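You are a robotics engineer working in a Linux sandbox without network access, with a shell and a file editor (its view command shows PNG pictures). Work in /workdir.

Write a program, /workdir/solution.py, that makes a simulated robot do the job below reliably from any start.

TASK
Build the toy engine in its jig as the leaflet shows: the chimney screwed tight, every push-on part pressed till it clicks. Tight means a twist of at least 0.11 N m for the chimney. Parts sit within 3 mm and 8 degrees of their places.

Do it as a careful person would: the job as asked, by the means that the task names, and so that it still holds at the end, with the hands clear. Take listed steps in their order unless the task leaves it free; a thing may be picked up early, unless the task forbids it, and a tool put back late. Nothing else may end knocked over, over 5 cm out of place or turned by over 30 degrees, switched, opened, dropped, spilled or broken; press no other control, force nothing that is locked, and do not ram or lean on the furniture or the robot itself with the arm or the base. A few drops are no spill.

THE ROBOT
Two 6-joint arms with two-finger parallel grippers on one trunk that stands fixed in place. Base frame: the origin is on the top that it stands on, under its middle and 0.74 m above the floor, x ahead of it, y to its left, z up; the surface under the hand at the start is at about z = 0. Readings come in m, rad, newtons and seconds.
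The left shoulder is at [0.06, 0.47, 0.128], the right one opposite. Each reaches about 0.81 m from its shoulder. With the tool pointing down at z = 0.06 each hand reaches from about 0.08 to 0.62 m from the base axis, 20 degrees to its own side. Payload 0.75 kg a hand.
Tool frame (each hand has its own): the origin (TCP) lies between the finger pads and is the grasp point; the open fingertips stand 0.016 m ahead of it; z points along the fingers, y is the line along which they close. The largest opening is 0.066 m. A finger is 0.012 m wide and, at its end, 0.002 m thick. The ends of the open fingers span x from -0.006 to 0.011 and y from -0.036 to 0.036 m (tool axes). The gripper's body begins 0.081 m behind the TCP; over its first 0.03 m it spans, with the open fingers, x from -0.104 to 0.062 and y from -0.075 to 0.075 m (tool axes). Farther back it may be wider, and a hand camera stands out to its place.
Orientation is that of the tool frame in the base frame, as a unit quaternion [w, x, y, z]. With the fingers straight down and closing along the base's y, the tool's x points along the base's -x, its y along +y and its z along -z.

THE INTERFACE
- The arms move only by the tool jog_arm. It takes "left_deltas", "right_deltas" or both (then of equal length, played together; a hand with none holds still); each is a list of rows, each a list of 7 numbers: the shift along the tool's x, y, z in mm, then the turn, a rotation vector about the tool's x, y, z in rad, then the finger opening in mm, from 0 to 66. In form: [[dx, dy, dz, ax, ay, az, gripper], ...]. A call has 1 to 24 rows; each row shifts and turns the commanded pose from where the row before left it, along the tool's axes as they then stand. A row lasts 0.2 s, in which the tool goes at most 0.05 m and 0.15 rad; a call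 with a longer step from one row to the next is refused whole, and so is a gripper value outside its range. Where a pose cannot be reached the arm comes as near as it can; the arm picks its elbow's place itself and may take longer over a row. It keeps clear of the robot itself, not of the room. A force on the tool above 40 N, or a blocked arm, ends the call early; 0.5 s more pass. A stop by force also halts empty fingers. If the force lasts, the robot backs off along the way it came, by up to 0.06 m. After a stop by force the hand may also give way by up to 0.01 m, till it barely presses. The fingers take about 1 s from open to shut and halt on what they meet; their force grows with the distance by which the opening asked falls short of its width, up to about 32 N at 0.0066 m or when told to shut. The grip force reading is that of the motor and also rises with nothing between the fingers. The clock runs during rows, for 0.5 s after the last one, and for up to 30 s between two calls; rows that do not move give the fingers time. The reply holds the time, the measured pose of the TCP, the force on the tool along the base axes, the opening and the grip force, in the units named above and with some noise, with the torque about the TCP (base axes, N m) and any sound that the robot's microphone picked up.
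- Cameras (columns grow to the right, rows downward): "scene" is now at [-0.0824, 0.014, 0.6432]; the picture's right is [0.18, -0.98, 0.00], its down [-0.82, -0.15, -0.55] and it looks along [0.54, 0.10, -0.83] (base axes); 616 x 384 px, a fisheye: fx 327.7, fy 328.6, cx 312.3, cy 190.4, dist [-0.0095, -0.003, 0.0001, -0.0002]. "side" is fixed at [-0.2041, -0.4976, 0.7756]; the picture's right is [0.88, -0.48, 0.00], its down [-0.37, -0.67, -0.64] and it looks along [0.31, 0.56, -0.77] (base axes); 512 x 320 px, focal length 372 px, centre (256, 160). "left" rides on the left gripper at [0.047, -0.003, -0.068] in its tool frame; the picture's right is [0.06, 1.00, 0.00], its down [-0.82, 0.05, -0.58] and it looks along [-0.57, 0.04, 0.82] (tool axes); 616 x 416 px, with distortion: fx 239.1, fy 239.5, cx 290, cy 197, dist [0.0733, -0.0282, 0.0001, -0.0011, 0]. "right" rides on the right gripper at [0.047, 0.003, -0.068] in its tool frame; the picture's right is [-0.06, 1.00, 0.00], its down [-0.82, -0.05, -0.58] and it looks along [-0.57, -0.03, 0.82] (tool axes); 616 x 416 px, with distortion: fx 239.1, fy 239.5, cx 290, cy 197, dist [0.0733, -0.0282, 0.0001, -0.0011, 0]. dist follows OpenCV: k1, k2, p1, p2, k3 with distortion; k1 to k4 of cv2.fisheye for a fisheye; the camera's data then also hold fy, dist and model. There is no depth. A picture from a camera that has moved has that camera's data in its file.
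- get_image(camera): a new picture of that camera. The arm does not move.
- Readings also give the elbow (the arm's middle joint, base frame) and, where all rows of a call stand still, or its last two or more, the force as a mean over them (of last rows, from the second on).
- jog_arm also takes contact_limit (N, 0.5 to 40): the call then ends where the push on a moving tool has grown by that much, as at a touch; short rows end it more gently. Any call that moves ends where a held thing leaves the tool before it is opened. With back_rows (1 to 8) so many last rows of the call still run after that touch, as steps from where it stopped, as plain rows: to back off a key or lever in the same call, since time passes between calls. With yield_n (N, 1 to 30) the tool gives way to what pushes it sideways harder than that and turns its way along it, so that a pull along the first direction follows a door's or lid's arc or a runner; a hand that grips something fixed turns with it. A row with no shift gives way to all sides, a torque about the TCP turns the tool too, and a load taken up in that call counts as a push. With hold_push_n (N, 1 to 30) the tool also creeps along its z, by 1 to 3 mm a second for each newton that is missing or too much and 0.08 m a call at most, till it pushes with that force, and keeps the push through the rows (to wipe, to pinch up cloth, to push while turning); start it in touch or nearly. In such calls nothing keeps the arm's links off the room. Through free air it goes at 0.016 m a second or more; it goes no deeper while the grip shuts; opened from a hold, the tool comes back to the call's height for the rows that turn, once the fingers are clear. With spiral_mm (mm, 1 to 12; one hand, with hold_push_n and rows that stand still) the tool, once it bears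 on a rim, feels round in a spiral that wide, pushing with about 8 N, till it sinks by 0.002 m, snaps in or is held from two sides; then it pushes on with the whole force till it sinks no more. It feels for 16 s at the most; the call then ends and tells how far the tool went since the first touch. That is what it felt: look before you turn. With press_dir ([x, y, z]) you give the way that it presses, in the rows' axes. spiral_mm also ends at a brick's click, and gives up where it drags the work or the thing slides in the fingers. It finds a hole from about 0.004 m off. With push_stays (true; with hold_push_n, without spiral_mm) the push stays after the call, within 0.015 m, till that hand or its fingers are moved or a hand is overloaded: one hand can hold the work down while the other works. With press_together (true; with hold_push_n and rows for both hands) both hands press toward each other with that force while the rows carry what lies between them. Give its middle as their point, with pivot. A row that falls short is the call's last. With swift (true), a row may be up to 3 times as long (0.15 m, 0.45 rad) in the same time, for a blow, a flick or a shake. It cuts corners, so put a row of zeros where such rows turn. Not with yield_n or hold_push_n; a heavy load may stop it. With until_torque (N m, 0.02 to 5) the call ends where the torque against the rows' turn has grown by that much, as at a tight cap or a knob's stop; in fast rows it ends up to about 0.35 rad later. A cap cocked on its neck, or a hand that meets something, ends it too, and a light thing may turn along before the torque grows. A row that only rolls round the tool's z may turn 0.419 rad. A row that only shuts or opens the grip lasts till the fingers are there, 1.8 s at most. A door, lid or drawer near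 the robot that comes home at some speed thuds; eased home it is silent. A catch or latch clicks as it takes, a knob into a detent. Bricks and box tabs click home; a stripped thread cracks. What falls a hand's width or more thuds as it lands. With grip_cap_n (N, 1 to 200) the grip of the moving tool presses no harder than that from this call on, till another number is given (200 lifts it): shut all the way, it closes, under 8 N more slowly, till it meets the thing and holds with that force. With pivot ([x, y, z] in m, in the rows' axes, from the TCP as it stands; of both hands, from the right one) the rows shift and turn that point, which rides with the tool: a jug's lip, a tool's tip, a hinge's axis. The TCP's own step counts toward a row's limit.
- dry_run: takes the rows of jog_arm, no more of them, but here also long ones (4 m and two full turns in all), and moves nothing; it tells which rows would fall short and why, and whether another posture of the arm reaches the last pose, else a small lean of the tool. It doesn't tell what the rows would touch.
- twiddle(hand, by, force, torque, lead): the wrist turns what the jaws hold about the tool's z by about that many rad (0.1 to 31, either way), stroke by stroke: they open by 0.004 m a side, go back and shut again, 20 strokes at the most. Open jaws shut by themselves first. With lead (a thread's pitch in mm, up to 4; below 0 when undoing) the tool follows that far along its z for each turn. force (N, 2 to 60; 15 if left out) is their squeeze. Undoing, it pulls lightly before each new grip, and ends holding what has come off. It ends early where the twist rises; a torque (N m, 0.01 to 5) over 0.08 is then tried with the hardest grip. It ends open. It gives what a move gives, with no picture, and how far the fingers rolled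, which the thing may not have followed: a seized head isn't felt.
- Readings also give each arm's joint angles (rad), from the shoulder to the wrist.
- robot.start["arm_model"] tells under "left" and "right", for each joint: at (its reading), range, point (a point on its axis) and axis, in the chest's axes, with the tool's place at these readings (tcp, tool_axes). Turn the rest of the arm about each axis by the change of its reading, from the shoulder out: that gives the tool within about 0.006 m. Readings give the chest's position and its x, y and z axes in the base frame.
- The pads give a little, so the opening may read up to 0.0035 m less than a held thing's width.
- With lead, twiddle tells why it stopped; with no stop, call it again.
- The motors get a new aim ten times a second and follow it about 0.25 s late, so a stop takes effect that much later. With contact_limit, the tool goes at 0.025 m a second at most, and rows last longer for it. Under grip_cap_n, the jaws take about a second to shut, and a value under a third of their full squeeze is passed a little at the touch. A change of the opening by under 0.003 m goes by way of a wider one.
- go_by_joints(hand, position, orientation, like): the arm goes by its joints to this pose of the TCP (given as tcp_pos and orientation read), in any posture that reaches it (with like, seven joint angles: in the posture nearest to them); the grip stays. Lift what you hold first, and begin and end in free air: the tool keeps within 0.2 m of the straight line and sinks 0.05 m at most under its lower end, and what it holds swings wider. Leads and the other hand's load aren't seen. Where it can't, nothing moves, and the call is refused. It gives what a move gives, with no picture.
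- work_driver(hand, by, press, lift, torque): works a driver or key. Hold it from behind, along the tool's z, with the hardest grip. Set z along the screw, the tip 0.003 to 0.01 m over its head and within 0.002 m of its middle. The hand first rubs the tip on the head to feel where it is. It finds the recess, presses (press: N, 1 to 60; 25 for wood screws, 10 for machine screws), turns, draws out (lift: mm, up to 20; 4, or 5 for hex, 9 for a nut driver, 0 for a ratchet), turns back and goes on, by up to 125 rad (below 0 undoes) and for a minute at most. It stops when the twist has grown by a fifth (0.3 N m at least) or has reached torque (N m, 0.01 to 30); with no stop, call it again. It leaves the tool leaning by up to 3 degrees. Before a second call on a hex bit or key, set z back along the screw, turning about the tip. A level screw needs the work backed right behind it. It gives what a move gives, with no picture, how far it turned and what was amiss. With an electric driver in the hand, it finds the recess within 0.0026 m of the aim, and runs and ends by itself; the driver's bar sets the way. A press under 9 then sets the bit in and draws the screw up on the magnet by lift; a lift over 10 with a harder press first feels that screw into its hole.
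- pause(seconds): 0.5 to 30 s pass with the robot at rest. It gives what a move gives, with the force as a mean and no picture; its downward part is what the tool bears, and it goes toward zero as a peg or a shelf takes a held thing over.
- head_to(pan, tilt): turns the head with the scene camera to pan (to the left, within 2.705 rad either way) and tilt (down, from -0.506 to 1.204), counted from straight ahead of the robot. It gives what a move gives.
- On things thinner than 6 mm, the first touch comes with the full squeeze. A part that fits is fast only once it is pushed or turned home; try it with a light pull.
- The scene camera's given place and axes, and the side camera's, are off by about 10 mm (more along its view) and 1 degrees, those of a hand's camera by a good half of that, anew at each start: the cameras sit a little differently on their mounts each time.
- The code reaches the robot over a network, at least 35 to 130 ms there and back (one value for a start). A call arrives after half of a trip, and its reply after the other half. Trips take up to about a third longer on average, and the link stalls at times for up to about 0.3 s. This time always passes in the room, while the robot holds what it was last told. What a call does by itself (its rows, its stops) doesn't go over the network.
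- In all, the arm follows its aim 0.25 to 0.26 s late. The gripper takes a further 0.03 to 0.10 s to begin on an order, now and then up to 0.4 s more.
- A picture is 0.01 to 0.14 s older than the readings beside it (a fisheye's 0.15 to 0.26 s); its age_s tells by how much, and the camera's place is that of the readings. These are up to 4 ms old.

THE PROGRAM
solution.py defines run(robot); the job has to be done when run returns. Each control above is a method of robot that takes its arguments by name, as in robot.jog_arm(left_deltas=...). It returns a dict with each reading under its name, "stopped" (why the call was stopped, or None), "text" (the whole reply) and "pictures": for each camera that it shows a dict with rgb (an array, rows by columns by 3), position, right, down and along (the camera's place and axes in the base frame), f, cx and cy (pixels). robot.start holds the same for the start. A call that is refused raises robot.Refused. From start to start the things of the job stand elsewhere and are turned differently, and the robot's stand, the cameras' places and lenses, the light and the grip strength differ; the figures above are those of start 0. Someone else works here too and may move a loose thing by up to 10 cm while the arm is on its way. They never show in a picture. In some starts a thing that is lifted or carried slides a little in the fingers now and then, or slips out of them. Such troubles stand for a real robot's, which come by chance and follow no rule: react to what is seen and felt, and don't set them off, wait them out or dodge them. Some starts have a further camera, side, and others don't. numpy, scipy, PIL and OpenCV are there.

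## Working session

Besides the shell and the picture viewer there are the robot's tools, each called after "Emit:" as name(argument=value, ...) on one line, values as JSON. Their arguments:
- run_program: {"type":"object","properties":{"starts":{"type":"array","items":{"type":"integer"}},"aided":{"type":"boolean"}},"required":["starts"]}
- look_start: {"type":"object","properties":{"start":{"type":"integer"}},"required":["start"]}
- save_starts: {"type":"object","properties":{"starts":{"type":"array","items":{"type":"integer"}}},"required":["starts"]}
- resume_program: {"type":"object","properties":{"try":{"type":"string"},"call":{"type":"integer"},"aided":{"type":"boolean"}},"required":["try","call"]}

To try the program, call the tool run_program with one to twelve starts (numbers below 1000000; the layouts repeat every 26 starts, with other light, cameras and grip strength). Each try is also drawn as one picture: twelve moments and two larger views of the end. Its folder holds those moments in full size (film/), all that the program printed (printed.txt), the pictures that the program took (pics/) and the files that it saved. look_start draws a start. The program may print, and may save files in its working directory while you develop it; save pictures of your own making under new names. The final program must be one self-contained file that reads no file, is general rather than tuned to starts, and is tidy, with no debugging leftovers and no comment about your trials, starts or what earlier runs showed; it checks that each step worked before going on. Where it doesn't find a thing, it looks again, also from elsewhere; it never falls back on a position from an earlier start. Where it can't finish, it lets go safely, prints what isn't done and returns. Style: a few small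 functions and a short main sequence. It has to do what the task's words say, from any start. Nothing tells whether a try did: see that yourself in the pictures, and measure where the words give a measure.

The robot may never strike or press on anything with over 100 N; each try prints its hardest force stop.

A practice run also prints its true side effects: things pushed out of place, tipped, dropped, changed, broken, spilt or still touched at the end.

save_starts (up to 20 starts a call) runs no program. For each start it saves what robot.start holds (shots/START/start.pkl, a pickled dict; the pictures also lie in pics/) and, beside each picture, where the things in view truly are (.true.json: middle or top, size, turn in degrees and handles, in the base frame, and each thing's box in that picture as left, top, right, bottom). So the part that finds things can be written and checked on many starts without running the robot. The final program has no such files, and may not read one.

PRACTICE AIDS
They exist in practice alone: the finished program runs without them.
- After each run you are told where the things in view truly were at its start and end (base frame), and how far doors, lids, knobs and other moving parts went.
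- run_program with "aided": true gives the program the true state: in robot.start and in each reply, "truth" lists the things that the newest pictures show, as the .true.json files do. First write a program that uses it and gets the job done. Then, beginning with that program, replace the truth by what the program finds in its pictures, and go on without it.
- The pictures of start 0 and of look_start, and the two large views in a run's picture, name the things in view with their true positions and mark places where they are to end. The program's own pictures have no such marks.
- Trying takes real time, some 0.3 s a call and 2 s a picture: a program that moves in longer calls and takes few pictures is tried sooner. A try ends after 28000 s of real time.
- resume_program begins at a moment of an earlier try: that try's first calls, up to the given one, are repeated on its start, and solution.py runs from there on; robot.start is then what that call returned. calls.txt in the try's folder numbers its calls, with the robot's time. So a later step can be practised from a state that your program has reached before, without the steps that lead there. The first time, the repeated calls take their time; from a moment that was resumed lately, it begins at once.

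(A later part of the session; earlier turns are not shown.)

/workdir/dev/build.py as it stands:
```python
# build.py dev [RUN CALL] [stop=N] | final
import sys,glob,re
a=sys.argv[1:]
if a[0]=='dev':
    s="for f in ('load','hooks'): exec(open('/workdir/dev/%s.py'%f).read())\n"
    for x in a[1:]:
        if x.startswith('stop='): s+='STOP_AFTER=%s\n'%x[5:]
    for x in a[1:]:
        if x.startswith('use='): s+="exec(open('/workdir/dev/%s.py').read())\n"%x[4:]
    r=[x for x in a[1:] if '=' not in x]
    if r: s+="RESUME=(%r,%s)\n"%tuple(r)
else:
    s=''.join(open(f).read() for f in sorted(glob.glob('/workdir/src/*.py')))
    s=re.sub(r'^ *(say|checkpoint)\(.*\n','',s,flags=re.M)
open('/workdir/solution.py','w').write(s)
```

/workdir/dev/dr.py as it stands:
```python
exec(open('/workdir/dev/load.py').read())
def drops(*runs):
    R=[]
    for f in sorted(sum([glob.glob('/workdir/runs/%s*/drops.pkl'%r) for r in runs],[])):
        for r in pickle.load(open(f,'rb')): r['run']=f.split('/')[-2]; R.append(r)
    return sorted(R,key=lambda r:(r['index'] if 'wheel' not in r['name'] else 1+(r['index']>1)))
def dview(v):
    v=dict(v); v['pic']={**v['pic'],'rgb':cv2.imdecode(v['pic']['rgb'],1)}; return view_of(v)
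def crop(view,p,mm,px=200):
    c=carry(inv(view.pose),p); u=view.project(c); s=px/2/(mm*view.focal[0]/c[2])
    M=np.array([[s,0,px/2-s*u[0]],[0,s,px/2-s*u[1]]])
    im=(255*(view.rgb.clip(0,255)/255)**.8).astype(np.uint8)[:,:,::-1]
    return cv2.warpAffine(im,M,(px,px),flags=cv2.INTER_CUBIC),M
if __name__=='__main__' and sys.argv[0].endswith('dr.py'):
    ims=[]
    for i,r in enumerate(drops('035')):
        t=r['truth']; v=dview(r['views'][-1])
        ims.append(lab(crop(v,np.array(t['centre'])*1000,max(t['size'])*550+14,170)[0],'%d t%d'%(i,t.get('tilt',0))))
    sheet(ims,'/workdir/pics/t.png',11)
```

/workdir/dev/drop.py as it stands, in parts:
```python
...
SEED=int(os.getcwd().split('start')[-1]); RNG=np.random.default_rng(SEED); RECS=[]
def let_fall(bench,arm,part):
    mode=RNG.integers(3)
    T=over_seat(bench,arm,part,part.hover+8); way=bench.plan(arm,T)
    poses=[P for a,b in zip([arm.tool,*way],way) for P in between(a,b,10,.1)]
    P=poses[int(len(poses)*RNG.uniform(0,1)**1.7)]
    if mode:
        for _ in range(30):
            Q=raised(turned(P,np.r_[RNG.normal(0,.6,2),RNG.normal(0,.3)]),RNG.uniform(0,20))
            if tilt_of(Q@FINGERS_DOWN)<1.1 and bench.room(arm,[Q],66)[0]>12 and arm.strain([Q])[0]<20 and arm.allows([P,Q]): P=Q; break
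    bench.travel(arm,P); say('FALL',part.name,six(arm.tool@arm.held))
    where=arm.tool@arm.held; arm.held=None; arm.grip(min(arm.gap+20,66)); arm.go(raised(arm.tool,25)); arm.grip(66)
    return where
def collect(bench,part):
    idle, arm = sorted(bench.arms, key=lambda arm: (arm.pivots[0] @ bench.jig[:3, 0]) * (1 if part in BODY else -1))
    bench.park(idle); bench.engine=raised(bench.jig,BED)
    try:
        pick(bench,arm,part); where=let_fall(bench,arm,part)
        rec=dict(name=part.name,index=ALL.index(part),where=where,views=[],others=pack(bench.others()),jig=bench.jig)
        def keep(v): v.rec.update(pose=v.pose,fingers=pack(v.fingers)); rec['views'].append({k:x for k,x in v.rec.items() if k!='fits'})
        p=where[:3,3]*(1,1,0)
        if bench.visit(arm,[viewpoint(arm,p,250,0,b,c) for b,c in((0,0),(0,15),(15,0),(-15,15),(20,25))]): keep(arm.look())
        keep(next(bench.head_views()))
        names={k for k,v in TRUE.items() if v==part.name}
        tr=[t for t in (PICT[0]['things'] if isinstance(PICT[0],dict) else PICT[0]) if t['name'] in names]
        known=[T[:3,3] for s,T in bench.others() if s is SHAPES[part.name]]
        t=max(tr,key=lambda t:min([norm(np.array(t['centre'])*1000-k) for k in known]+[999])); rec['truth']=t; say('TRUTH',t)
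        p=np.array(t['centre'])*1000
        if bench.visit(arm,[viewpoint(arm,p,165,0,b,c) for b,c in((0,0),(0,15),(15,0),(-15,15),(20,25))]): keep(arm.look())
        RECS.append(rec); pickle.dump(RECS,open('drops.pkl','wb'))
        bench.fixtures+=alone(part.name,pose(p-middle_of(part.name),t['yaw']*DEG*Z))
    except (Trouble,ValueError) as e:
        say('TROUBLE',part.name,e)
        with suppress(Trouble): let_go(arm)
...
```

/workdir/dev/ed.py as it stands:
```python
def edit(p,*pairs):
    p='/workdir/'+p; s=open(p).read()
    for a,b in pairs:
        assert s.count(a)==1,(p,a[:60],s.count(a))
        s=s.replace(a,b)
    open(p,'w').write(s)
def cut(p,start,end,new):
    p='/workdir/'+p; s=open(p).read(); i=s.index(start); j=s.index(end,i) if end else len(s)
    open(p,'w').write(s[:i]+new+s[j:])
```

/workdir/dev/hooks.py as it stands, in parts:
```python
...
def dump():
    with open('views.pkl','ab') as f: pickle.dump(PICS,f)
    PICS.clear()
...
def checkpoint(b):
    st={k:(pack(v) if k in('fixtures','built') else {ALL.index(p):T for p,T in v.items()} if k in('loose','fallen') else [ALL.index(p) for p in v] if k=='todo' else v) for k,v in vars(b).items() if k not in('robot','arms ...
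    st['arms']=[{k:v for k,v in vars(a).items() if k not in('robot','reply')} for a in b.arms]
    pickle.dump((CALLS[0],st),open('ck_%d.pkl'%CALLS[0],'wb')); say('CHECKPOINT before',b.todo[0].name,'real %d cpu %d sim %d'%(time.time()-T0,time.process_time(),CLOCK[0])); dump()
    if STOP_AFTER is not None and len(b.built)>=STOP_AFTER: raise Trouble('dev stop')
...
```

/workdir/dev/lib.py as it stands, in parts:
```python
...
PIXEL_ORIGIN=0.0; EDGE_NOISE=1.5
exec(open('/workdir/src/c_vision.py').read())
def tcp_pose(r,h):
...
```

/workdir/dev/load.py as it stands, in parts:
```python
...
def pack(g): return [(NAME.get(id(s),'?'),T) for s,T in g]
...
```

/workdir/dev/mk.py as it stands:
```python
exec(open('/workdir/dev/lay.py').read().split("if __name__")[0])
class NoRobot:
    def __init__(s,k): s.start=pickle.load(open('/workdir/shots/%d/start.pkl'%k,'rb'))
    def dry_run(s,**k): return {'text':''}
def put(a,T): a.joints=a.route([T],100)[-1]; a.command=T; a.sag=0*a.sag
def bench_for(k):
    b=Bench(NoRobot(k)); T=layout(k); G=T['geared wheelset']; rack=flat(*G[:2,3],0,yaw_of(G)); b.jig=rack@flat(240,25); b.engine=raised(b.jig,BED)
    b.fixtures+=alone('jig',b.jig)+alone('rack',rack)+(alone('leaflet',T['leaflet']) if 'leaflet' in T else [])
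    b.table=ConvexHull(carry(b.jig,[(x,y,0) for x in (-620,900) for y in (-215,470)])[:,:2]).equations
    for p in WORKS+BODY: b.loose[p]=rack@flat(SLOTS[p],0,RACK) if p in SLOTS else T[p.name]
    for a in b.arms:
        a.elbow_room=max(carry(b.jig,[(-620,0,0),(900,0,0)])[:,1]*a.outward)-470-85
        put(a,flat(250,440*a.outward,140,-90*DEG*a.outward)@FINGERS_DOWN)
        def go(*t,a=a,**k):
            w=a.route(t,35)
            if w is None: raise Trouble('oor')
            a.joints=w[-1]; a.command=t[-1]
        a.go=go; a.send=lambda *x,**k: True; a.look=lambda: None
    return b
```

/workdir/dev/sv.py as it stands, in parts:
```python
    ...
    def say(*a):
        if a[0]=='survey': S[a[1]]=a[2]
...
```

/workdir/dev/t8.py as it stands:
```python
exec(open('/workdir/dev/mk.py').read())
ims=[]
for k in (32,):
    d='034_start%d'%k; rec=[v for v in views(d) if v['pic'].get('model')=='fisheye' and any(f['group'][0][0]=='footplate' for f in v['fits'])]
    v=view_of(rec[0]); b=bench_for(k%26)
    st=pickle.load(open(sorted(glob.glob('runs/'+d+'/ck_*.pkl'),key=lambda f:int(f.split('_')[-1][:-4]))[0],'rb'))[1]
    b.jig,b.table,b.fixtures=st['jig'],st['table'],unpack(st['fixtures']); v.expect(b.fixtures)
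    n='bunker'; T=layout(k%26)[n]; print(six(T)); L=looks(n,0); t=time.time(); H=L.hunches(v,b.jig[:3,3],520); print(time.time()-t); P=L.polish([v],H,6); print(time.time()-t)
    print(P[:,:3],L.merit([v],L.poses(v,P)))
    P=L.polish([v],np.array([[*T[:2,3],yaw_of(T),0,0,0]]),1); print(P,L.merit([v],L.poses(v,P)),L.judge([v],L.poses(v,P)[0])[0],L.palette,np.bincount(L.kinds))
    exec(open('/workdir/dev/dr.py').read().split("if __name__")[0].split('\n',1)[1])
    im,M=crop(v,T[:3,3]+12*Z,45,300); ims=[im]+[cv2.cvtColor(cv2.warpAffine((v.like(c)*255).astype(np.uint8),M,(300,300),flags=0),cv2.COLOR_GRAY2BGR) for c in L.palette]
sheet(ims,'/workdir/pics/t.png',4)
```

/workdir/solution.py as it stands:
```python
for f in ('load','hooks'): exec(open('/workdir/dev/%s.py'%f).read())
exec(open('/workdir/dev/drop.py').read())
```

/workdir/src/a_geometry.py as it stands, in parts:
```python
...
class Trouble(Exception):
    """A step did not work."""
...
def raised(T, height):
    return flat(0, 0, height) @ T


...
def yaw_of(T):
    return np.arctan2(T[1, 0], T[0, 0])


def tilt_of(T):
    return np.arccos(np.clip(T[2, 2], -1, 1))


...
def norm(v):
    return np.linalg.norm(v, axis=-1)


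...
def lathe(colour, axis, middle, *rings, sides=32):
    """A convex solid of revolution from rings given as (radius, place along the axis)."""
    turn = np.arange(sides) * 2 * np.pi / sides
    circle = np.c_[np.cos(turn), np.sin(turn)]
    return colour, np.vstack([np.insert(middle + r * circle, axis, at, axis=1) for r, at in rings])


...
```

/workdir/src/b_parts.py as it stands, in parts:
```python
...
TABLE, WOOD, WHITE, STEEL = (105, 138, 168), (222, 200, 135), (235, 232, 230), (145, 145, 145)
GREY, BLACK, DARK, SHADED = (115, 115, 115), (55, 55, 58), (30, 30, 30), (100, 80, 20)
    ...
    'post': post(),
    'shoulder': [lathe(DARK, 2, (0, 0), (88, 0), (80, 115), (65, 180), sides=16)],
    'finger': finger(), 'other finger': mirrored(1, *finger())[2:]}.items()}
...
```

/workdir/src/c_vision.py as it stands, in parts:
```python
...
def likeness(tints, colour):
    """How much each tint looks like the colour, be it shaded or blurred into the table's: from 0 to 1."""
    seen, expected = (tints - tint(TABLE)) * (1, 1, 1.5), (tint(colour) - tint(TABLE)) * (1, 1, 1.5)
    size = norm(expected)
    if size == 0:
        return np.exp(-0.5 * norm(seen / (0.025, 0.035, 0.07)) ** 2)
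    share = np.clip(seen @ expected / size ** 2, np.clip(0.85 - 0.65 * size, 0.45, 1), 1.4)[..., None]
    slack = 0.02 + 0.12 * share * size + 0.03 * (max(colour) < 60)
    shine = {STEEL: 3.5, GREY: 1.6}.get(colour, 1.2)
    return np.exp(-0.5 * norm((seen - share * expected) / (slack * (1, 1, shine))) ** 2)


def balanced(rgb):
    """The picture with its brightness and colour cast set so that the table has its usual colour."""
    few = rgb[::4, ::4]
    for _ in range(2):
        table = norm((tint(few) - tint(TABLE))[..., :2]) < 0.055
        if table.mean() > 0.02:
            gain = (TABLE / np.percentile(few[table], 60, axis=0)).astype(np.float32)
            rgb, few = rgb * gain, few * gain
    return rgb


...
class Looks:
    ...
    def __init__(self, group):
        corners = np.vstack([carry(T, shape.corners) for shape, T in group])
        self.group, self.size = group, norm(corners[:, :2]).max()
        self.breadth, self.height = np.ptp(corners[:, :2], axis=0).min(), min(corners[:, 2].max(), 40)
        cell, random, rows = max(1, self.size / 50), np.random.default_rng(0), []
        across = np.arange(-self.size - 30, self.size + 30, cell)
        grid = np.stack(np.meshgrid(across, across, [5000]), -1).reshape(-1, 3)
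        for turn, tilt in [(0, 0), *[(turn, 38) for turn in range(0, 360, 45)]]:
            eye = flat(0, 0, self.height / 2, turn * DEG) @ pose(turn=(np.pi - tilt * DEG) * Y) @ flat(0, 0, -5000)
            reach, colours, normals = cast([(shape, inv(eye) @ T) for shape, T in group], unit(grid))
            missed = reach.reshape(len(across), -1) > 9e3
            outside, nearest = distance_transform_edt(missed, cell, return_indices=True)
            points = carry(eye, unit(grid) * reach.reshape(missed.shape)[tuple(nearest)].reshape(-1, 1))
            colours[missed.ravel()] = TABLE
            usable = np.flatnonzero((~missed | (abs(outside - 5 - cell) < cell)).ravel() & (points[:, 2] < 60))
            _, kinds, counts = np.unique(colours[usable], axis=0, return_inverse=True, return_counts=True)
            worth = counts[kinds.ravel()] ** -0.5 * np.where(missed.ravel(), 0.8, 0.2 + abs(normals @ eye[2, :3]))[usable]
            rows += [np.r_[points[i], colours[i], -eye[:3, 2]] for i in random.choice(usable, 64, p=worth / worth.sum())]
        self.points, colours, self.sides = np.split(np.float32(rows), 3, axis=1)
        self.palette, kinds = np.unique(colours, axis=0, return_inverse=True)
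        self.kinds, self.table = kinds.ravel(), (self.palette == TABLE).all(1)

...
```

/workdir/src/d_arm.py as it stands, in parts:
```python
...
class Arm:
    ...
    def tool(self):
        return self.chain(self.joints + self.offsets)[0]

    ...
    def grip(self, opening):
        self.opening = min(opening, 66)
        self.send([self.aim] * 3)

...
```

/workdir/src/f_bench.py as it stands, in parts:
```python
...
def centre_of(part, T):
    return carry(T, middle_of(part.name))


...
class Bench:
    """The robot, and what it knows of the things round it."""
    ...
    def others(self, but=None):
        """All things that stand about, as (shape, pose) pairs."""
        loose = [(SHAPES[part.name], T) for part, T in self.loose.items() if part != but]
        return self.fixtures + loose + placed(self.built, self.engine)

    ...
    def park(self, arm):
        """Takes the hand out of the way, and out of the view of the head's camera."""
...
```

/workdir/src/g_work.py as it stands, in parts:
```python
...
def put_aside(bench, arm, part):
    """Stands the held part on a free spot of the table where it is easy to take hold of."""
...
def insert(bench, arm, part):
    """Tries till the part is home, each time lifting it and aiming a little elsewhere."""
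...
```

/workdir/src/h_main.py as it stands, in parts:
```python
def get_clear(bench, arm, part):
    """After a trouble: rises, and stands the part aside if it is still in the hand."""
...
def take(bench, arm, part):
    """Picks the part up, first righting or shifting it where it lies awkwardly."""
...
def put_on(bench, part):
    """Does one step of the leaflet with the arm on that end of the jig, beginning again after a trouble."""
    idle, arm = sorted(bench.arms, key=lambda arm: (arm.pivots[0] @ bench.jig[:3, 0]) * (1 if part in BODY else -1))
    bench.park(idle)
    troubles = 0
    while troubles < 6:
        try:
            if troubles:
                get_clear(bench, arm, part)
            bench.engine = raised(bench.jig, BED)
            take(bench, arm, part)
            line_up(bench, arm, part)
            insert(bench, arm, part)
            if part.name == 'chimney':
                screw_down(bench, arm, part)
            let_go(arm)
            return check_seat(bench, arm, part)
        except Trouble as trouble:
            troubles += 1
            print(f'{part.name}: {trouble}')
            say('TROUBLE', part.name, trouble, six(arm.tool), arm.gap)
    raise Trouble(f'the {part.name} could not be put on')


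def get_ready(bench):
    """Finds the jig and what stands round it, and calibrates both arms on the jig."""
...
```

View /workdir/pics/t.png

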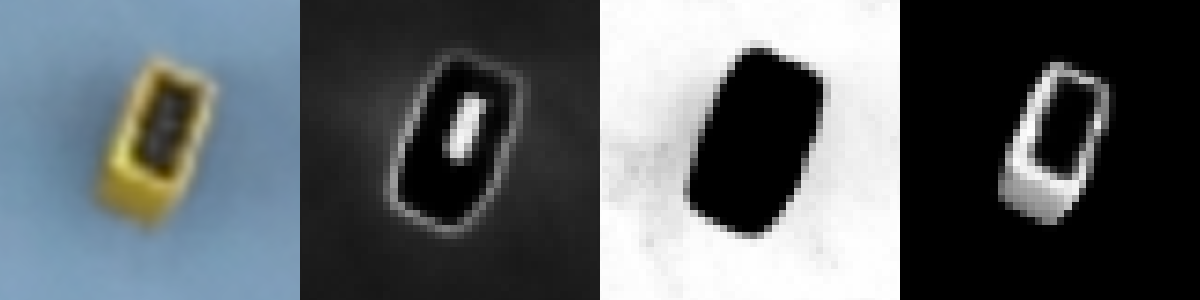

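```bash
cd /workdir && python - <<'EOF'
exec(open('dev/ed.py').read())
edit('src/c_vision.py',
("""            worth = counts[kinds.ravel()] ** -0.5 * np.where(missed.ravel(), 0.8, 0.2 + abs(normals @ eye[2, :3]))[usable]
""","""            steady = np.where(np.isin(colours[:, 0], STEEL + GREY), 0.2 + abs(normals @ eye[2, :3]), 1)  # steep metal mirrors the table
            worth = counts[kinds.ravel()] ** -0.5 * steady[usable]
"""))
EOF
(python dev/sv.py '034*' 0 >/tmp/a.txt 2>&1 & python dev/sv.py '034*' 1 >/tmp/b.txt 2>&1; wait); cat /tmp/a.txt /tmp/b.txt
cat > dev/drop2.py <<'EOF'
# practice harness (aided): lets each part fall once, recovers it with the program's own steps, and lays it back
exec(open('/workdir/dev/drop.py').read().split('def collect')[0])
ONLY=None
def truth_of(bench,part,near):
    names={k for k,v in TRUE.items() if v==part.name}
    tr=[t for t in (PICT[0]['things'] if isinstance(PICT[0],dict) else PICT[0]) if t['name'] in names]
    return min(tr,key=lambda t:norm(np.array(t['centre'])*1000-near)) if tr else None
_search=search_for
def search_for(bench,arm,part):
    c0=CALLS[0]; _search(bench,arm,part); T=bench.loose[part]; c=centre_of(part,T); t=truth_of(bench,part,c)
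    if t: say('TRUTH',part.name,'calls',CALLS[0]-c0,'err',np.array(t['centre'])*1000-c,'z',t['foot_top_z'],'tilt',t.get('tilt',0),'est',round(tilt_of(T)/DEG))
    else: say('TRUTH',part.name,'NOT IN VIEW')
_explain=explain
def explain(bench,views,part,where):
    if len(views)>1:
        RECS.append(dict(name=part.name,index=ALL.index(part),where=where,others=pack(bench.others(part)),jig=bench.jig,call=CALLS[0],truth=truth_of(bench,part,where[:3,3]),
            views=[dict(pic=v.rec['pic'],pose=v.pose,fingers=pack(v.fingers)) for v in views])); pickle.dump(RECS,open('drops.pkl','wb'))
    return _explain(bench,views,part,where)
def exercise(bench,part):
    idle, arm = sorted(bench.arms, key=lambda arm: (arm.pivots[0] @ bench.jig[:3, 0]) * (1 if part in BODY else -1))
    bench.park(idle); bench.engine=raised(bench.jig,BED); fell=False; c0=CALLS[0]
    for troubles in range(5):
        try:
            if troubles: get_clear(bench,arm,part)
            take(bench,arm,part)
            if not fell:
                fell=True; let_fall(bench,arm,part); raise Trouble('let fall')
            T=arm.tool@arm.held; t=truth_of(bench,part,centre_of(part,T))
            say('RECOVERED',part.name,'troubles',troubles-1,'calls',CALLS[0]-c0,t and (np.array(t['centre'])*1000-centre_of(part,T),t.get('tilt',0),t['yaw']),round(tilt_of(T)/DEG),round(yaw_of(T)/DEG))
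            put_aside(bench,arm,part); return
        except Trouble as e: say('TROUBLE',part.name,e)
    say('GAVEUP',part.name)
    with suppress(Trouble): get_clear(bench,arm,part)
def _run(robot):
    bench=Bench(robot); get_ready(bench); bench.engine=raised(bench.jig,BED)
    order=[ALL[i] for i in RNG.permutation(7)]+[ALL[7+i] for i in RNG.permutation(8)]
    for part in order[::1 if SEED%2 else -1][:STOP_AFTER]:
        bench.todo.remove(part); bench.todo.insert(0,part); say('PART',part.name,'real %d cpu %d'%(time.time()-T0,time.process_time())); exercise(bench,part); dump()
EOF
python - <<'EOF'
s=open('/workdir/dev/drop.py').read()
s=s.replace("mode=RNG.integers(3)","mode=RNG.integers(2)").replace("RNG.normal(0,.6,2)","RNG.normal(0,.4,2)").replace("arm.grip(min(arm.gap+20,66)); arm.go(raised(arm.tool,25)); arm.grip(66)","arm.grip(min(arm.gap+20,66)); arm.go(raised(arm.tool,15))")
open('/workdir/dev/drop.py','w').write(s)
EOF
python dev/build.py dev use=drop2 stop=8; cat solution.py
```

```text
27 chas 0.39 moto 0.35 weig 0.32 [e4 a21] cell 0.31 foot 0.45 boil 0.28 chim 0.36 dome 0.67 head 0.39 bunk 0.32 cab 0.37 roof 0.75 21s
29 chas 0.36 moto 0.40 weig 0.37 cell 0.31 foot 0.45 boil 0.28 [e77 a2] chim 0.47 dome 0.58 head 0.48 [e1 a87] bunk 0.37 cab 0.40 roof 0.78 21s
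31 chas 0.37 moto 0.39 weig 0.44 [e5 a15] cell 0.21 foot 0.54 boil 0.27 chim 0.17 [e503 a2] dome 0.63 head 0.44 bunk 0.33 cab 0.26 roof 0.83 19s
33 chas 0.40 moto 0.35 weig 0.37 cell 0.20 foot 0.47 boil 0.29 chim 0.44 dome 0.55 head 0.45 [e3 a68] bunk 0.34 cab 0.35 roof 0.76 20s
35 chas 0.45 moto 0.37 weig 0.49 cell 0.36 foot 0.45 boil 0.28 chim 0.45 dome 0.64 head 0.34 [e1 a29] bunk 0.30 cab 0.35 roof 0.67 23s
37 chas 0.41 moto 0.33 weig 0.33 cell 0.29 foot 0.45 boil 0.30 chim 0.44 dome 0.65 head 0.37 [e6 a25] bunk 0.37 cab 0.40 roof 0.76 25s
28 chas 0.29 moto 0.32 weig 0.38 cell 0.30 foot 0.48 boil 0.34 chim 0.45 dome 0.58 head 0.38 [e3 a80] bunk 0.33 cab 0.33 roof 0.76 21s
30 chas 0.42 moto 0.40 weig 0.36 cell 0.29 foot 0.54 boil 0.27 chim 0.43 dome 0.66 head 0.41 [e2 a71] bunk 0.34 cab 0.34 roof 0.79 19s
32 chas 0.32 moto 0.32 weig 0.29 cell 0.32 foot 0.43 boil 0.30 chim 0.42 dome 0.58 head 0.32 [e2 a16] bunk 0.25 cab 0.38 roof 0.73 21s
34 chas 0.41 moto 0.34 weig 0.49 cell 0.32 foot 0.48 boil 0.30 chim 0.55 dome 0.61 head 0.41 [e3 a86] bunk 0.35 cab 0.33 roof 0.71 20s
36 chas 0.33 moto 0.39 weig 0.32 cell 0.21 foot 0.42 boil 0.33 chim 0.45 dome 0.66 head 0.39 [e8 a84] bunk 0.32 cab 0.37 roof 0.67 23s
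for f in ('load','hooks'): exec(open('/workdir/dev/%s.py'%f).read())
STOP_AFTER=8
exec(open('/workdir/dev/drop2.py').read())
```

```bash
cd /workdir && sed -i "s/for k in (32,)/for k in (31,)/; s/n='bunker'/n='chimney'/" dev/t8.py && python dev/t8.py
```

```text
[323.  -55.    0.5   0.    0.  -75. ]
0.42961621284484863
1.0879828929901123
[[154.12 418.98   1.17]
 [160.8  431.9    0.9 ]
 [146.77 407.76   1.04]
 [138.39 395.97   5.43]
 [114.3  371.97   5.1 ]
 [326.54 -57.99   3.17]] [0.7  0.68 0.64 0.62 0.62 0.59]
[[326.85 -57.94   3.97   0.     0.     0.  ]] [0.6] 0.33967391646144013 [[ 30.  30.  30.]
 [ 55.  55.  58.]
 [105. 138. 168.]] [147 253 176]
```

View /workdir/pics/t.png

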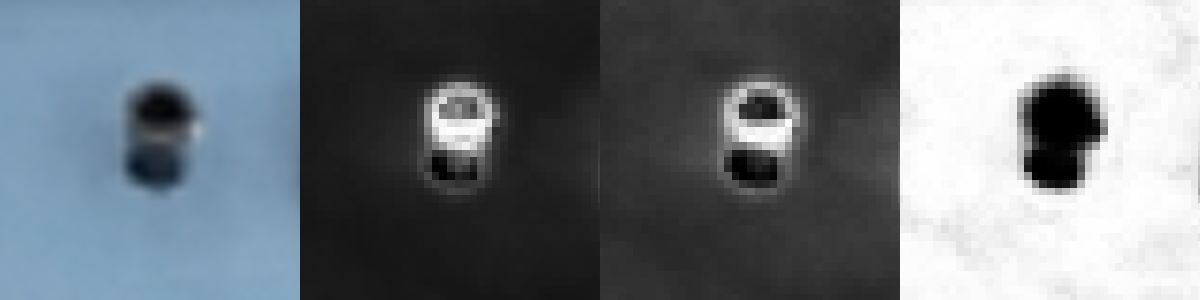

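```bash
cd /workdir && python - <<'EOF'
exec(open('dev/ed.py').read())
cut('src/c_vision.py','    share = np.clip(seen @ expected','def balanced','''    share = np.clip(seen @ expected / size ** 2, np.clip(0.85 - 0.65 * size, 0.45, 1), 1.4)[..., None]
    slack = (0.02 + 0.12 * share * size + 0.02 * (max(colour) < 60)) * (1, 1, {STEEL: 3.5, GREY: 1.6}.get(colour, 1.2))
    darkness = np.clip(-seen[..., 2] / 0.04 - 2.6, 0, 1) * (norm(seen[..., :2]) < 0.2)
    return np.maximum(np.exp(-0.5 * norm((seen - share * expected) / slack) ** 2), darkness * (max(colour) < 60))


''')
edit('src/b_parts.py',("[lathe(DARK, 2, (0, 0), (88, 0), (80, 115), (65, 180), sides=16)]","[lathe(DARK, 2, (0, 0), (88, 0), (80, 115), (65, 180), sides=16), lathe(DARK, 2, (0, 0), (113, 0), (113, 4), sides=16)]"))
EOF
(python dev/sv.py '034*' 0 >/tmp/a.txt 2>&1 & python dev/sv.py '034*' 1 >/tmp/b.txt 2>&1; wait); cat /tmp/a.txt /tmp/b.txt | sed 's/head.*bunk/bunk/'
```

```text
27 chas 0.39 moto 0.35 weig 0.32 [e4 a21] cell 0.31 foot 0.45 boil 0.29 chim 0.50 dome 0.67 bunk 0.32 cab 0.37 roof 0.75 26s
29 chas 0.36 moto 0.40 weig 0.37 cell 0.31 foot 0.47 boil 0.28 [e77 a2] chim 0.55 dome 0.58 bunk 0.37 cab 0.40 roof 0.78 28s
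31 chas 0.37 moto 0.39 weig 0.44 [e5 a15] cell 0.21 foot 0.54 boil 0.27 chim 0.51 dome 0.63 bunk 0.32 cab 0.26 roof 0.83 26s
33 chas 0.40 moto 0.35 weig 0.37 cell 0.20 foot 0.47 boil 0.29 chim 0.58 dome 0.55 bunk 0.35 cab 0.35 roof 0.76 26s
35 chas 0.44 moto 0.37 weig 0.49 cell 0.36 foot 0.45 boil 0.28 chim 0.59 dome 0.64 bunk 0.30 cab 0.35 roof 0.67 25s
37 chas 0.40 moto 0.33 weig 0.33 cell 0.29 foot 0.45 boil 0.31 chim 0.59 dome 0.65 bunk 0.37 cab 0.40 roof 0.76 29s
28 chas 0.32 moto 0.32 weig 0.38 cell 0.30 foot 0.48 boil 0.35 chim 0.54 dome 0.58 bunk 0.34 cab 0.33 roof 0.76 25s
30 chas 0.42 moto 0.40 weig 0.36 cell 0.29 foot 0.54 boil 0.28 chim 0.59 dome 0.66 bunk 0.32 cab 0.33 roof 0.79 26s
32 chas 0.32 moto 0.32 weig 0.29 cell 0.32 foot 0.43 boil 0.30 chim 0.50 dome 0.58 bunk 0.25 cab 0.38 roof 0.73 27s
34 chas 0.41 moto 0.34 weig 0.49 cell 0.32 foot 0.48 boil 0.30 chim 0.64 dome 0.61 bunk 0.35 cab 0.33 roof 0.71 25s
36 chas 0.36 moto 0.39 weig 0.32 cell 0.21 foot 0.48 boil 0.34 chim 0.60 dome 0.66 bunk 0.32 cab 0.37 roof 0.67 25s
```

Emit:
run_program(starts=[80,84,87,91,97,102])

```text
start 80: the program ran to its end; ended at 1437 s after 880 calls; force stops 0; side effects: none; picture: runs/036_start80/film.png
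truly, at the start (base frame, m): engine chassis middle [0.042, 0.286, 0.012], turned -69.0 degrees; geared wheelset middle [0.14, 0.26, 0.026], turned -90.0 degrees; plain wheelset middle [0.14, 0.312, 0.026], turned -90.0 degrees; plain wheelset middle [0.14, 0.208, 0.026], turned -90.0 degrees; engine motor middle [0.258, 0.2, 0.008], turned -78.0 degrees; ballast weight middle [0.21, 0.261, 0.011], turned -57.0 degrees; green boiler middle [0.086, -0.057, 0.025], turned -85.0 degrees; green cell middle [0.223, 0.336, 0.007], turned -119.0 degrees; red footplate middle [0.036, -0.231, 0.035], turned -114.0 degrees; chimney middle [0.218, -0.135, 0.015], turned -59.0 degrees; yellow dome middle [0.332, -0.196, 0.009], turned -84.0 degrees; headlamp middle [0.247, -0.244, 0.009], turned -107.0 degrees; blue cab middle [0.152, -0.197, 0.022], turned -116.0 degrees; cab roof middle [0.297, -0.108, 0.007], turned -119.0 degrees; coal bunker middle [0.352, -0.246, 0.012], turned -118.0 degrees; engine leaflet middle [0.452, 0.103, 0.133], turned -91.0 degrees
truly, at the end (base frame, m): engine chassis middle [0.164, 0.026, 0.034], turned -90.0 degrees; geared wheelset middle [0.164, 0.059, 0.03], turned -90.0 degrees; plain wheelset middle [0.164, 0.015, 0.03], turned -90.0 degrees; plain wheelset middle [0.165, -0.029, 0.03], turned -90.0 degrees; engine motor middle [0.164, 0.075, 0.038], turned -90.0 degrees; ballast weight middle [0.164, -0.047, 0.035], turned -90.0 degrees; green boiler middle [0.164, -0.008, 0.079], turned -90.0 degrees; green cell middle [0.164, 0.016, 0.041], turned -90.0 degrees; red footplate middle [0.164, 0.019, 0.072], turned -90.0 degrees; chimney middle [0.164, -0.037, 0.11], turned -76.0 degrees; yellow dome middle [0.164, -0.001,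 0.105], turned -80.0 degrees; headlamp middle [0.164, -0.059, 0.063], turned -91.0 degrees; blue cab middle [0.164, 0.058, 0.076], turned -90.0 degrees; cab roof middle [0.164, 0.058, 0.099], turned -90.0 degrees; coal bunker middle [0.164, 0.092, 0.066], turned -90.0 degrees; label feeder middle [0.196, -0.72, 0.038], turned -90.0 degrees
solution.py:649: RuntimeWarning: invalid value encountered in cast
  columns, rows = (view.project(np.moveaxis(points, 0, -1)) + 0.5).astype(np.int32).T
The engine is built.

start 84: the program ran to its end; ended at 1339 s after 844 calls; force stops 0; side effects: none; picture: runs/036_start84/film.png
truly, at the start (base frame, m): engine chassis middle [0.008, 0.172, 0.012], turned -78.0 degrees; geared wheelset middle [0.14, 0.26, 0.026], turned -90.0 degrees; plain wheelset middle [0.14, 0.312, 0.026], turned -90.0 degrees; plain wheelset middle [0.14, 0.208, 0.026], turned -90.0 degrees; engine motor middle [0.313, 0.154, 0.008], turned -96.0 degrees; ballast weight middle [0.308, 0.256, 0.011], turned -70.0 degrees; green boiler middle [0.163, -0.185, 0.025], turned -75.0 degrees; green cell middle [0.229, 0.375, 0.007], turned -51.0 degrees; red footplate middle [0.049, -0.148, 0.035], turned -109.0 degrees; chimney middle [0.234, -0.155, 0.015], turned -78.0 degrees; yellow dome middle [0.324, -0.107, 0.009], turned -52.0 degrees; headlamp middle [0.14, -0.267, 0.009], turned -66.0 degrees; blue cab middle [0.125, -0.323, 0.022], turned -62.0 degrees; cab roof middle [0.306, -0.204, 0.007], turned -50.0 degrees; coal bunker middle [0.285, -0.3, 0.012], turned -118.0 degrees; engine leaflet middle [0.482, 0.011, 0.133], turned -89.0 degrees
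truly, at the end (base frame, m): engine chassis middle [0.164, 0.026, 0.034], turned -90.0 degrees; geared wheelset middle [0.164, 0.059, 0.03], turned -89.0 degrees; plain wheelset middle [0.164, 0.015, 0.03], turned -89.0 degrees; plain wheelset middle [0.164, -0.029, 0.03], turned -89.0 degrees; engine motor middle [0.164, 0.075, 0.038], turned -90.0 degrees; ballast weight middle [0.164, -0.047, 0.035], turned -90.0 degrees; green boiler middle [0.165, -0.008, 0.079], turned -90.0 degrees; green cell middle [0.164, 0.016, 0.04], turned -90.0 degrees; red footplate middle [0.164, 0.019, 0.072], turned -90.0 degrees; chimney middle [0.165, -0.037, 0.11], turned -100.0 degrees; yellow dome middle [0.165, -0.001, 0.105], turned -53.0 degrees; headlamp middle [0.165, -0.059, 0.063], turned -89.0 degrees; blue cab middle [0.164, 0.058, 0.077], turned 90.0 degrees; cab roof middle [0.164, 0.058, 0.101], turned -90.0 degrees; coal bunker middle [0.164, 0.092, 0.066], turned -90.0 degrees; label feeder middle [0.196, -0.72, 0.038], turned -90.0 degrees
solution.py:649: RuntimeWarning: invalid value encountered in cast
  columns, rows = (view.project(np.moveaxis(points, 0, -1)) + 0.5).astype(np.int32).T
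chassis: stopped in row 6 (left hand): the held thing left the tool; the commanded pose is now the measured one
The engine is built.

start 87: the program ran to its end; ended at 1224 s after 769 calls; force stops 0; side effects: none; picture: runs/036_start87/film.png
truly, at the start (base frame, m): engine chassis middle [-0.004, 0.175, 0.012], turned -91.0 degrees; geared wheelset middle [0.14, 0.26, 0.026], turned -90.0 degrees; plain wheelset middle [0.14, 0.312, 0.026], turned -90.0 degrees; plain wheelset middle [0.14, 0.208, 0.026], turned -90.0 degrees; engine motor middle [0.325, 0.07, 0.008], turned -96.0 degrees; ballast weight middle [0.317, 0.223, 0.011], turned -107.0 degrees; green boiler middle [0.137, -0.174, 0.025], turned -106.0 degrees; green cell middle [0.371, 0.23, 0.007], turned -69.0 degrees; red footplate middle [0.024, -0.175, 0.035], turned -93.0 degrees; chimney middle [0.243, -0.026, 0.015], turned -61.0 degrees; yellow dome middle [0.286, -0.096, 0.009], turned -63.0 degrees; headlamp middle [0.255, -0.255, 0.009], turned -67.0 degrees; blue cab middle [0.164, -0.296, 0.022], turned -121.0 degrees; cab roof middle [0.34, -0.159, 0.007], turned -92.0 degrees; coal bunker middle [0.329, -0.283, 0.012], turned -117.0 degrees; engine leaflet middle [0.509, 0.008, 0.133], turned -93.0 degrees
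truly, at the end (base frame, m): engine chassis middle [0.165, 0.026, 0.034], turned -90.0 degrees; geared wheelset middle [0.164, 0.06, 0.03], turned -90.0 degrees; plain wheelset middle [0.166, 0.015, 0.03], turned -90.0 degrees; plain wheelset middle [0.165, -0.029, 0.03], turned -90.0 degrees; engine motor middle [0.165, 0.076, 0.038], turned -90.0 degrees; ballast weight middle [0.165, -0.046, 0.035], turned -90.0 degrees; green boiler middle [0.165, -0.008, 0.079], turned -90.0 degrees; green cell middle [0.165, 0.016, 0.04], turned -90.0 degrees; red footplate middle [0.165, 0.02, 0.072], turned -90.0 degrees; chimney middle [0.165, -0.036, 0.11], turned -158.0 degrees; yellow dome middle [0.165, -0.001, 0.105], turned -64.0 degrees; headlamp middle [0.165, -0.059, 0.063], turned -90.0 degrees; blue cab middle [0.166, 0.059, 0.076], turned -90.0 degrees; cab roof middle [0.166, 0.059, 0.099], turned -90.0 degrees; coal bunker middle [0.166, 0.092, 0.066], turned -90.0 degrees; label feeder middle [0.196, -0.72, 0.038], turned -90.0 degrees
solution.py:649: RuntimeWarning: invalid value encountered in cast
  columns, rows = (view.project(np.moveaxis(points, 0, -1)) + 0.5).astype(np.int32).T
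The engine is built.

start 91: the program ran to its end; ended at 1405 s after 879 calls; force stops 0; side effects: none; picture: runs/036_start91/film.png
truly, at the start (base frame, m): engine chassis middle [0.059, 0.253, 0.012], turned -86.0 degrees; geared wheelset middle [0.14, 0.26, 0.026], turned -90.0 degrees; plain wheelset middle [0.14, 0.312, 0.026], turned -90.0 degrees; plain wheelset middle [0.14, 0.208, 0.026], turned -90.0 degrees; engine motor middle [0.263, 0.053, 0.008], turned -126.0 degrees; ballast weight middle [0.286, 0.301, 0.011], turned -54.0 degrees; green boiler middle [0.153, -0.209, 0.025], turned -90.0 degrees; green cell middle [0.293, 0.361, 0.007], turned -81.0 degrees; red footplate middle [0.061, -0.237, 0.035], turned -93.0 degrees; chimney middle [0.268, -0.089, 0.015], turned -56.0 degrees; yellow dome middle [0.188, -0.129, 0.009], turned -61.0 degrees; headlamp middle [0.211, -0.171, 0.009], turned -74.0 degrees; blue cab middle [0.152, -0.342, 0.022], turned -114.0 degrees; cab roof middle [0.297, -0.204, 0.007], turned -57.0 degrees; coal bunker middle [0.406, -0.229, 0.012], turned -85.0 degrees; engine leaflet middle [0.43, 0.106, 0.133], turned -93.0 degrees
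truly, at the end (base frame, m): engine chassis middle [0.165, 0.027, 0.034], turned -90.0 degrees; geared wheelset middle [0.164, 0.06, 0.03], turned -90.0 degrees; plain wheelset middle [0.164, 0.016, 0.03], turned -90.0 degrees; plain wheelset middle [0.164, -0.028, 0.03], turned -90.0 degrees; engine motor middle [0.164, 0.077, 0.038], turned -90.0 degrees; ballast weight middle [0.165, -0.046, 0.035], turned -90.0 degrees; green boiler middle [0.165, -0.006, 0.079], turned -90.0 degrees; green cell middle [0.165, 0.017, 0.041], turned -90.0 degrees; red footplate middle [0.165, 0.021, 0.072], turned -90.0 degrees; chimney middle [0.165, -0.035, 0.11], turned -75.0 degrees; yellow dome middle [0.165, 0.001, 0.105], turned -48.0 degrees; headlamp middle [0.165, -0.058, 0.063], turned -89.0 degrees; blue cab middle [0.165, 0.06, 0.077], turned -90.0 degrees; cab roof middle [0.165, 0.06, 0.101], turned -90.0 degrees; coal bunker middle [0.165, 0.093, 0.066], turned -90.0 degrees; small parts carton middle [0.545, 0.48, 0.065], turned -84.0 degrees
solution.py:649: RuntimeWarning: invalid value encountered in cast
  columns, rows = (view.project(np.moveaxis(points, 0, -1)) + 0.5).astype(np.int32).T
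roof: it has been moved
The engine is built.

start 97: the program ran to its end; ended at 1226 s after 754 calls; force stops 0; side effects: none; picture: runs/036_start97/film.png
truly, at the start (base frame, m): engine chassis middle [0.006, 0.165, 0.012], turned -92.0 degrees; geared wheelset middle [0.14, 0.26, 0.026], turned -90.0 degrees; plain wheelset middle [0.14, 0.312, 0.026], turned -90.0 degrees; plain wheelset middle [0.14, 0.208, 0.026], turned -90.0 degrees; engine motor middle [0.266, 0.18, 0.008], turned -89.0 degrees; ballast weight middle [0.225, 0.274, 0.011], turned -78.0 degrees; green boiler middle [0.162, -0.183, 0.025], turned -81.0 degrees; green cell middle [0.273, 0.276, 0.007], turned -87.0 degrees; red footplate middle [0.038, -0.155, 0.035], turned -72.0 degrees; chimney middle [0.263, -0.14, 0.015], turned -73.0 degrees; yellow dome middle [0.29, -0.214, 0.009], turned -84.0 degrees; headlamp middle [0.325, -0.25, 0.009], turned -75.0 degrees; blue cab middle [0.165, -0.292, 0.022], turned -92.0 degrees; cab roof middle [0.268, -0.078, 0.007], turned -57.0 degrees; coal bunker middle [0.251, -0.303, 0.012], turned -69.0 degrees; engine leaflet middle [0.437, -0.013, 0.133], turned -89.0 degrees
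truly, at the end (base frame, m): engine chassis middle [0.164, 0.026, 0.034], turned -90.0 degrees; geared wheelset middle [0.164, 0.059, 0.03], turned -90.0 degrees; plain wheelset middle [0.163, 0.015, 0.03], turned -90.0 degrees; plain wheelset middle [0.163, -0.029, 0.03], turned -90.0 degrees; engine motor middle [0.163, 0.075, 0.038], turned -92.0 degrees; ballast weight middle [0.164, -0.046, 0.035], turned -90.0 degrees; green boiler middle [0.164, -0.008, 0.079], turned -90.0 degrees; green cell middle [0.164, 0.016, 0.04], turned -90.0 degrees; red footplate middle [0.164, 0.019, 0.072], turned -90.0 degrees; chimney middle [0.164, -0.037, 0.11], turned -92.0 degrees; yellow dome middle [0.164, -0.001, 0.105], turned -81.0 degrees; headlamp middle [0.164, -0.059, 0.063], turned -90.0 degrees; blue cab middle [0.164, 0.058, 0.076], turned -90.0 degrees; cab roof middle [0.164, 0.058, 0.099], turned -90.0 degrees; coal bunker middle [0.165, 0.092, 0.066], turned -90.0 degrees; label feeder middle [0.196, -0.72, 0.038], turned -90.0 degrees
solution.py:649: RuntimeWarning: invalid value encountered in cast
  columns, rows = (view.project(np.moveaxis(points, 0, -1)) + 0.5).astype(np.int32).T
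The engine is built.

start 102: the program ran to its end; ended at 635 s after 416 calls; force stops 0; side effects: none; picture: runs/036_start102/film.png
truly, at the start (base frame, m): engine chassis middle [0.011, 0.179, 0.012], turned -94.0 degrees; geared wheelset middle [0.09, 0.21, 0.026], turned -90.0 degrees; plain wheelset middle [0.09, 0.262, 0.026], turned -90.0 degrees; plain wheelset middle [0.09, 0.158, 0.026], turned -90.0 degrees; engine motor middle [0.252, 0.009, 0.008], turned -93.0 degrees; ballast weight middle [0.273, 0.162, 0.011], turned -88.0 degrees; green boiler middle [0.017, -0.124, 0.025], turned -79.0 degrees; green cell middle [0.113, 0.334, 0.007], turned -72.0 degrees; red footplate middle [-0.003, -0.288, 0.035], turned -104.0 degrees; chimney middle [0.269, -0.156, 0.015], turned -93.0 degrees; yellow dome middle [0.131, -0.228, 0.009], turned -87.0 degrees; headlamp middle [0.151, -0.285, 0.009], turned -90.0 degrees; blue cab middle [0.206, -0.377, 0.022], turned -105.0 degrees; cab roof middle [0.265, -0.262, 0.007], turned -65.0 degrees; coal bunker middle [0.279, -0.336, 0.012], turned -127.0 degrees; engine leaflet middle [0.421, 0.035, 0.133], turned -89.0 degrees
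truly, at the end (base frame, m): engine chassis middle [0.115, -0.023, 0.034], turned -90.0 degrees; geared wheelset middle [0.114, 0.011, 0.03], turned -90.0 degrees; plain wheelset middle [0.113, -0.033, 0.03], turned -90.0 degrees; plain wheelset middle [0.113, -0.077, 0.03], turned -90.0 degrees; engine motor middle [0.114, 0.027, 0.038], turned -90.0 degrees; ballast weight middle [0.114, -0.095, 0.036], turned -90.0 degrees; green boiler middle [0.017, -0.124, 0.025], turned -79.0 degrees; green cell middle [0.115, -0.033, 0.04], turned -90.0 degrees; red footplate middle [-0.003, -0.288, 0.035], turned -104.0 degrees; chimney middle [0.269, -0.156, 0.015], turned -93.0 degrees; yellow dome middle [0.131, -0.228, 0.009], turned -87.0 degrees; headlamp middle [0.151, -0.285, 0.009], turned -90.0 degrees; blue cab middle [0.206, -0.377, 0.022], turned -105.0 degrees; cab roof middle [0.265, -0.262, 0.007], turned -65.0 degrees; coal bunker middle [0.279, -0.336, 0.012], turned -127.0 degrees; small parts carton middle [0.505, -0.56, 0.065], turned -93.0 degrees
chassis: the hand cannot get at it
solution.py:649: RuntimeWarning: invalid value encountered in cast
  columns, rows = (view.project(np.moveaxis(points, 0, -1)) + 0.5).astype(np.int32).T
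weight: it does not show in the hand
weight: stopped in row 1 (left hand): the held thing left the tool; the commanded pose is now the measured one
Stopped: no clear way. Not put on: footplate, boiler, chimney, dome, headlamp, bunker, cab, roof
```

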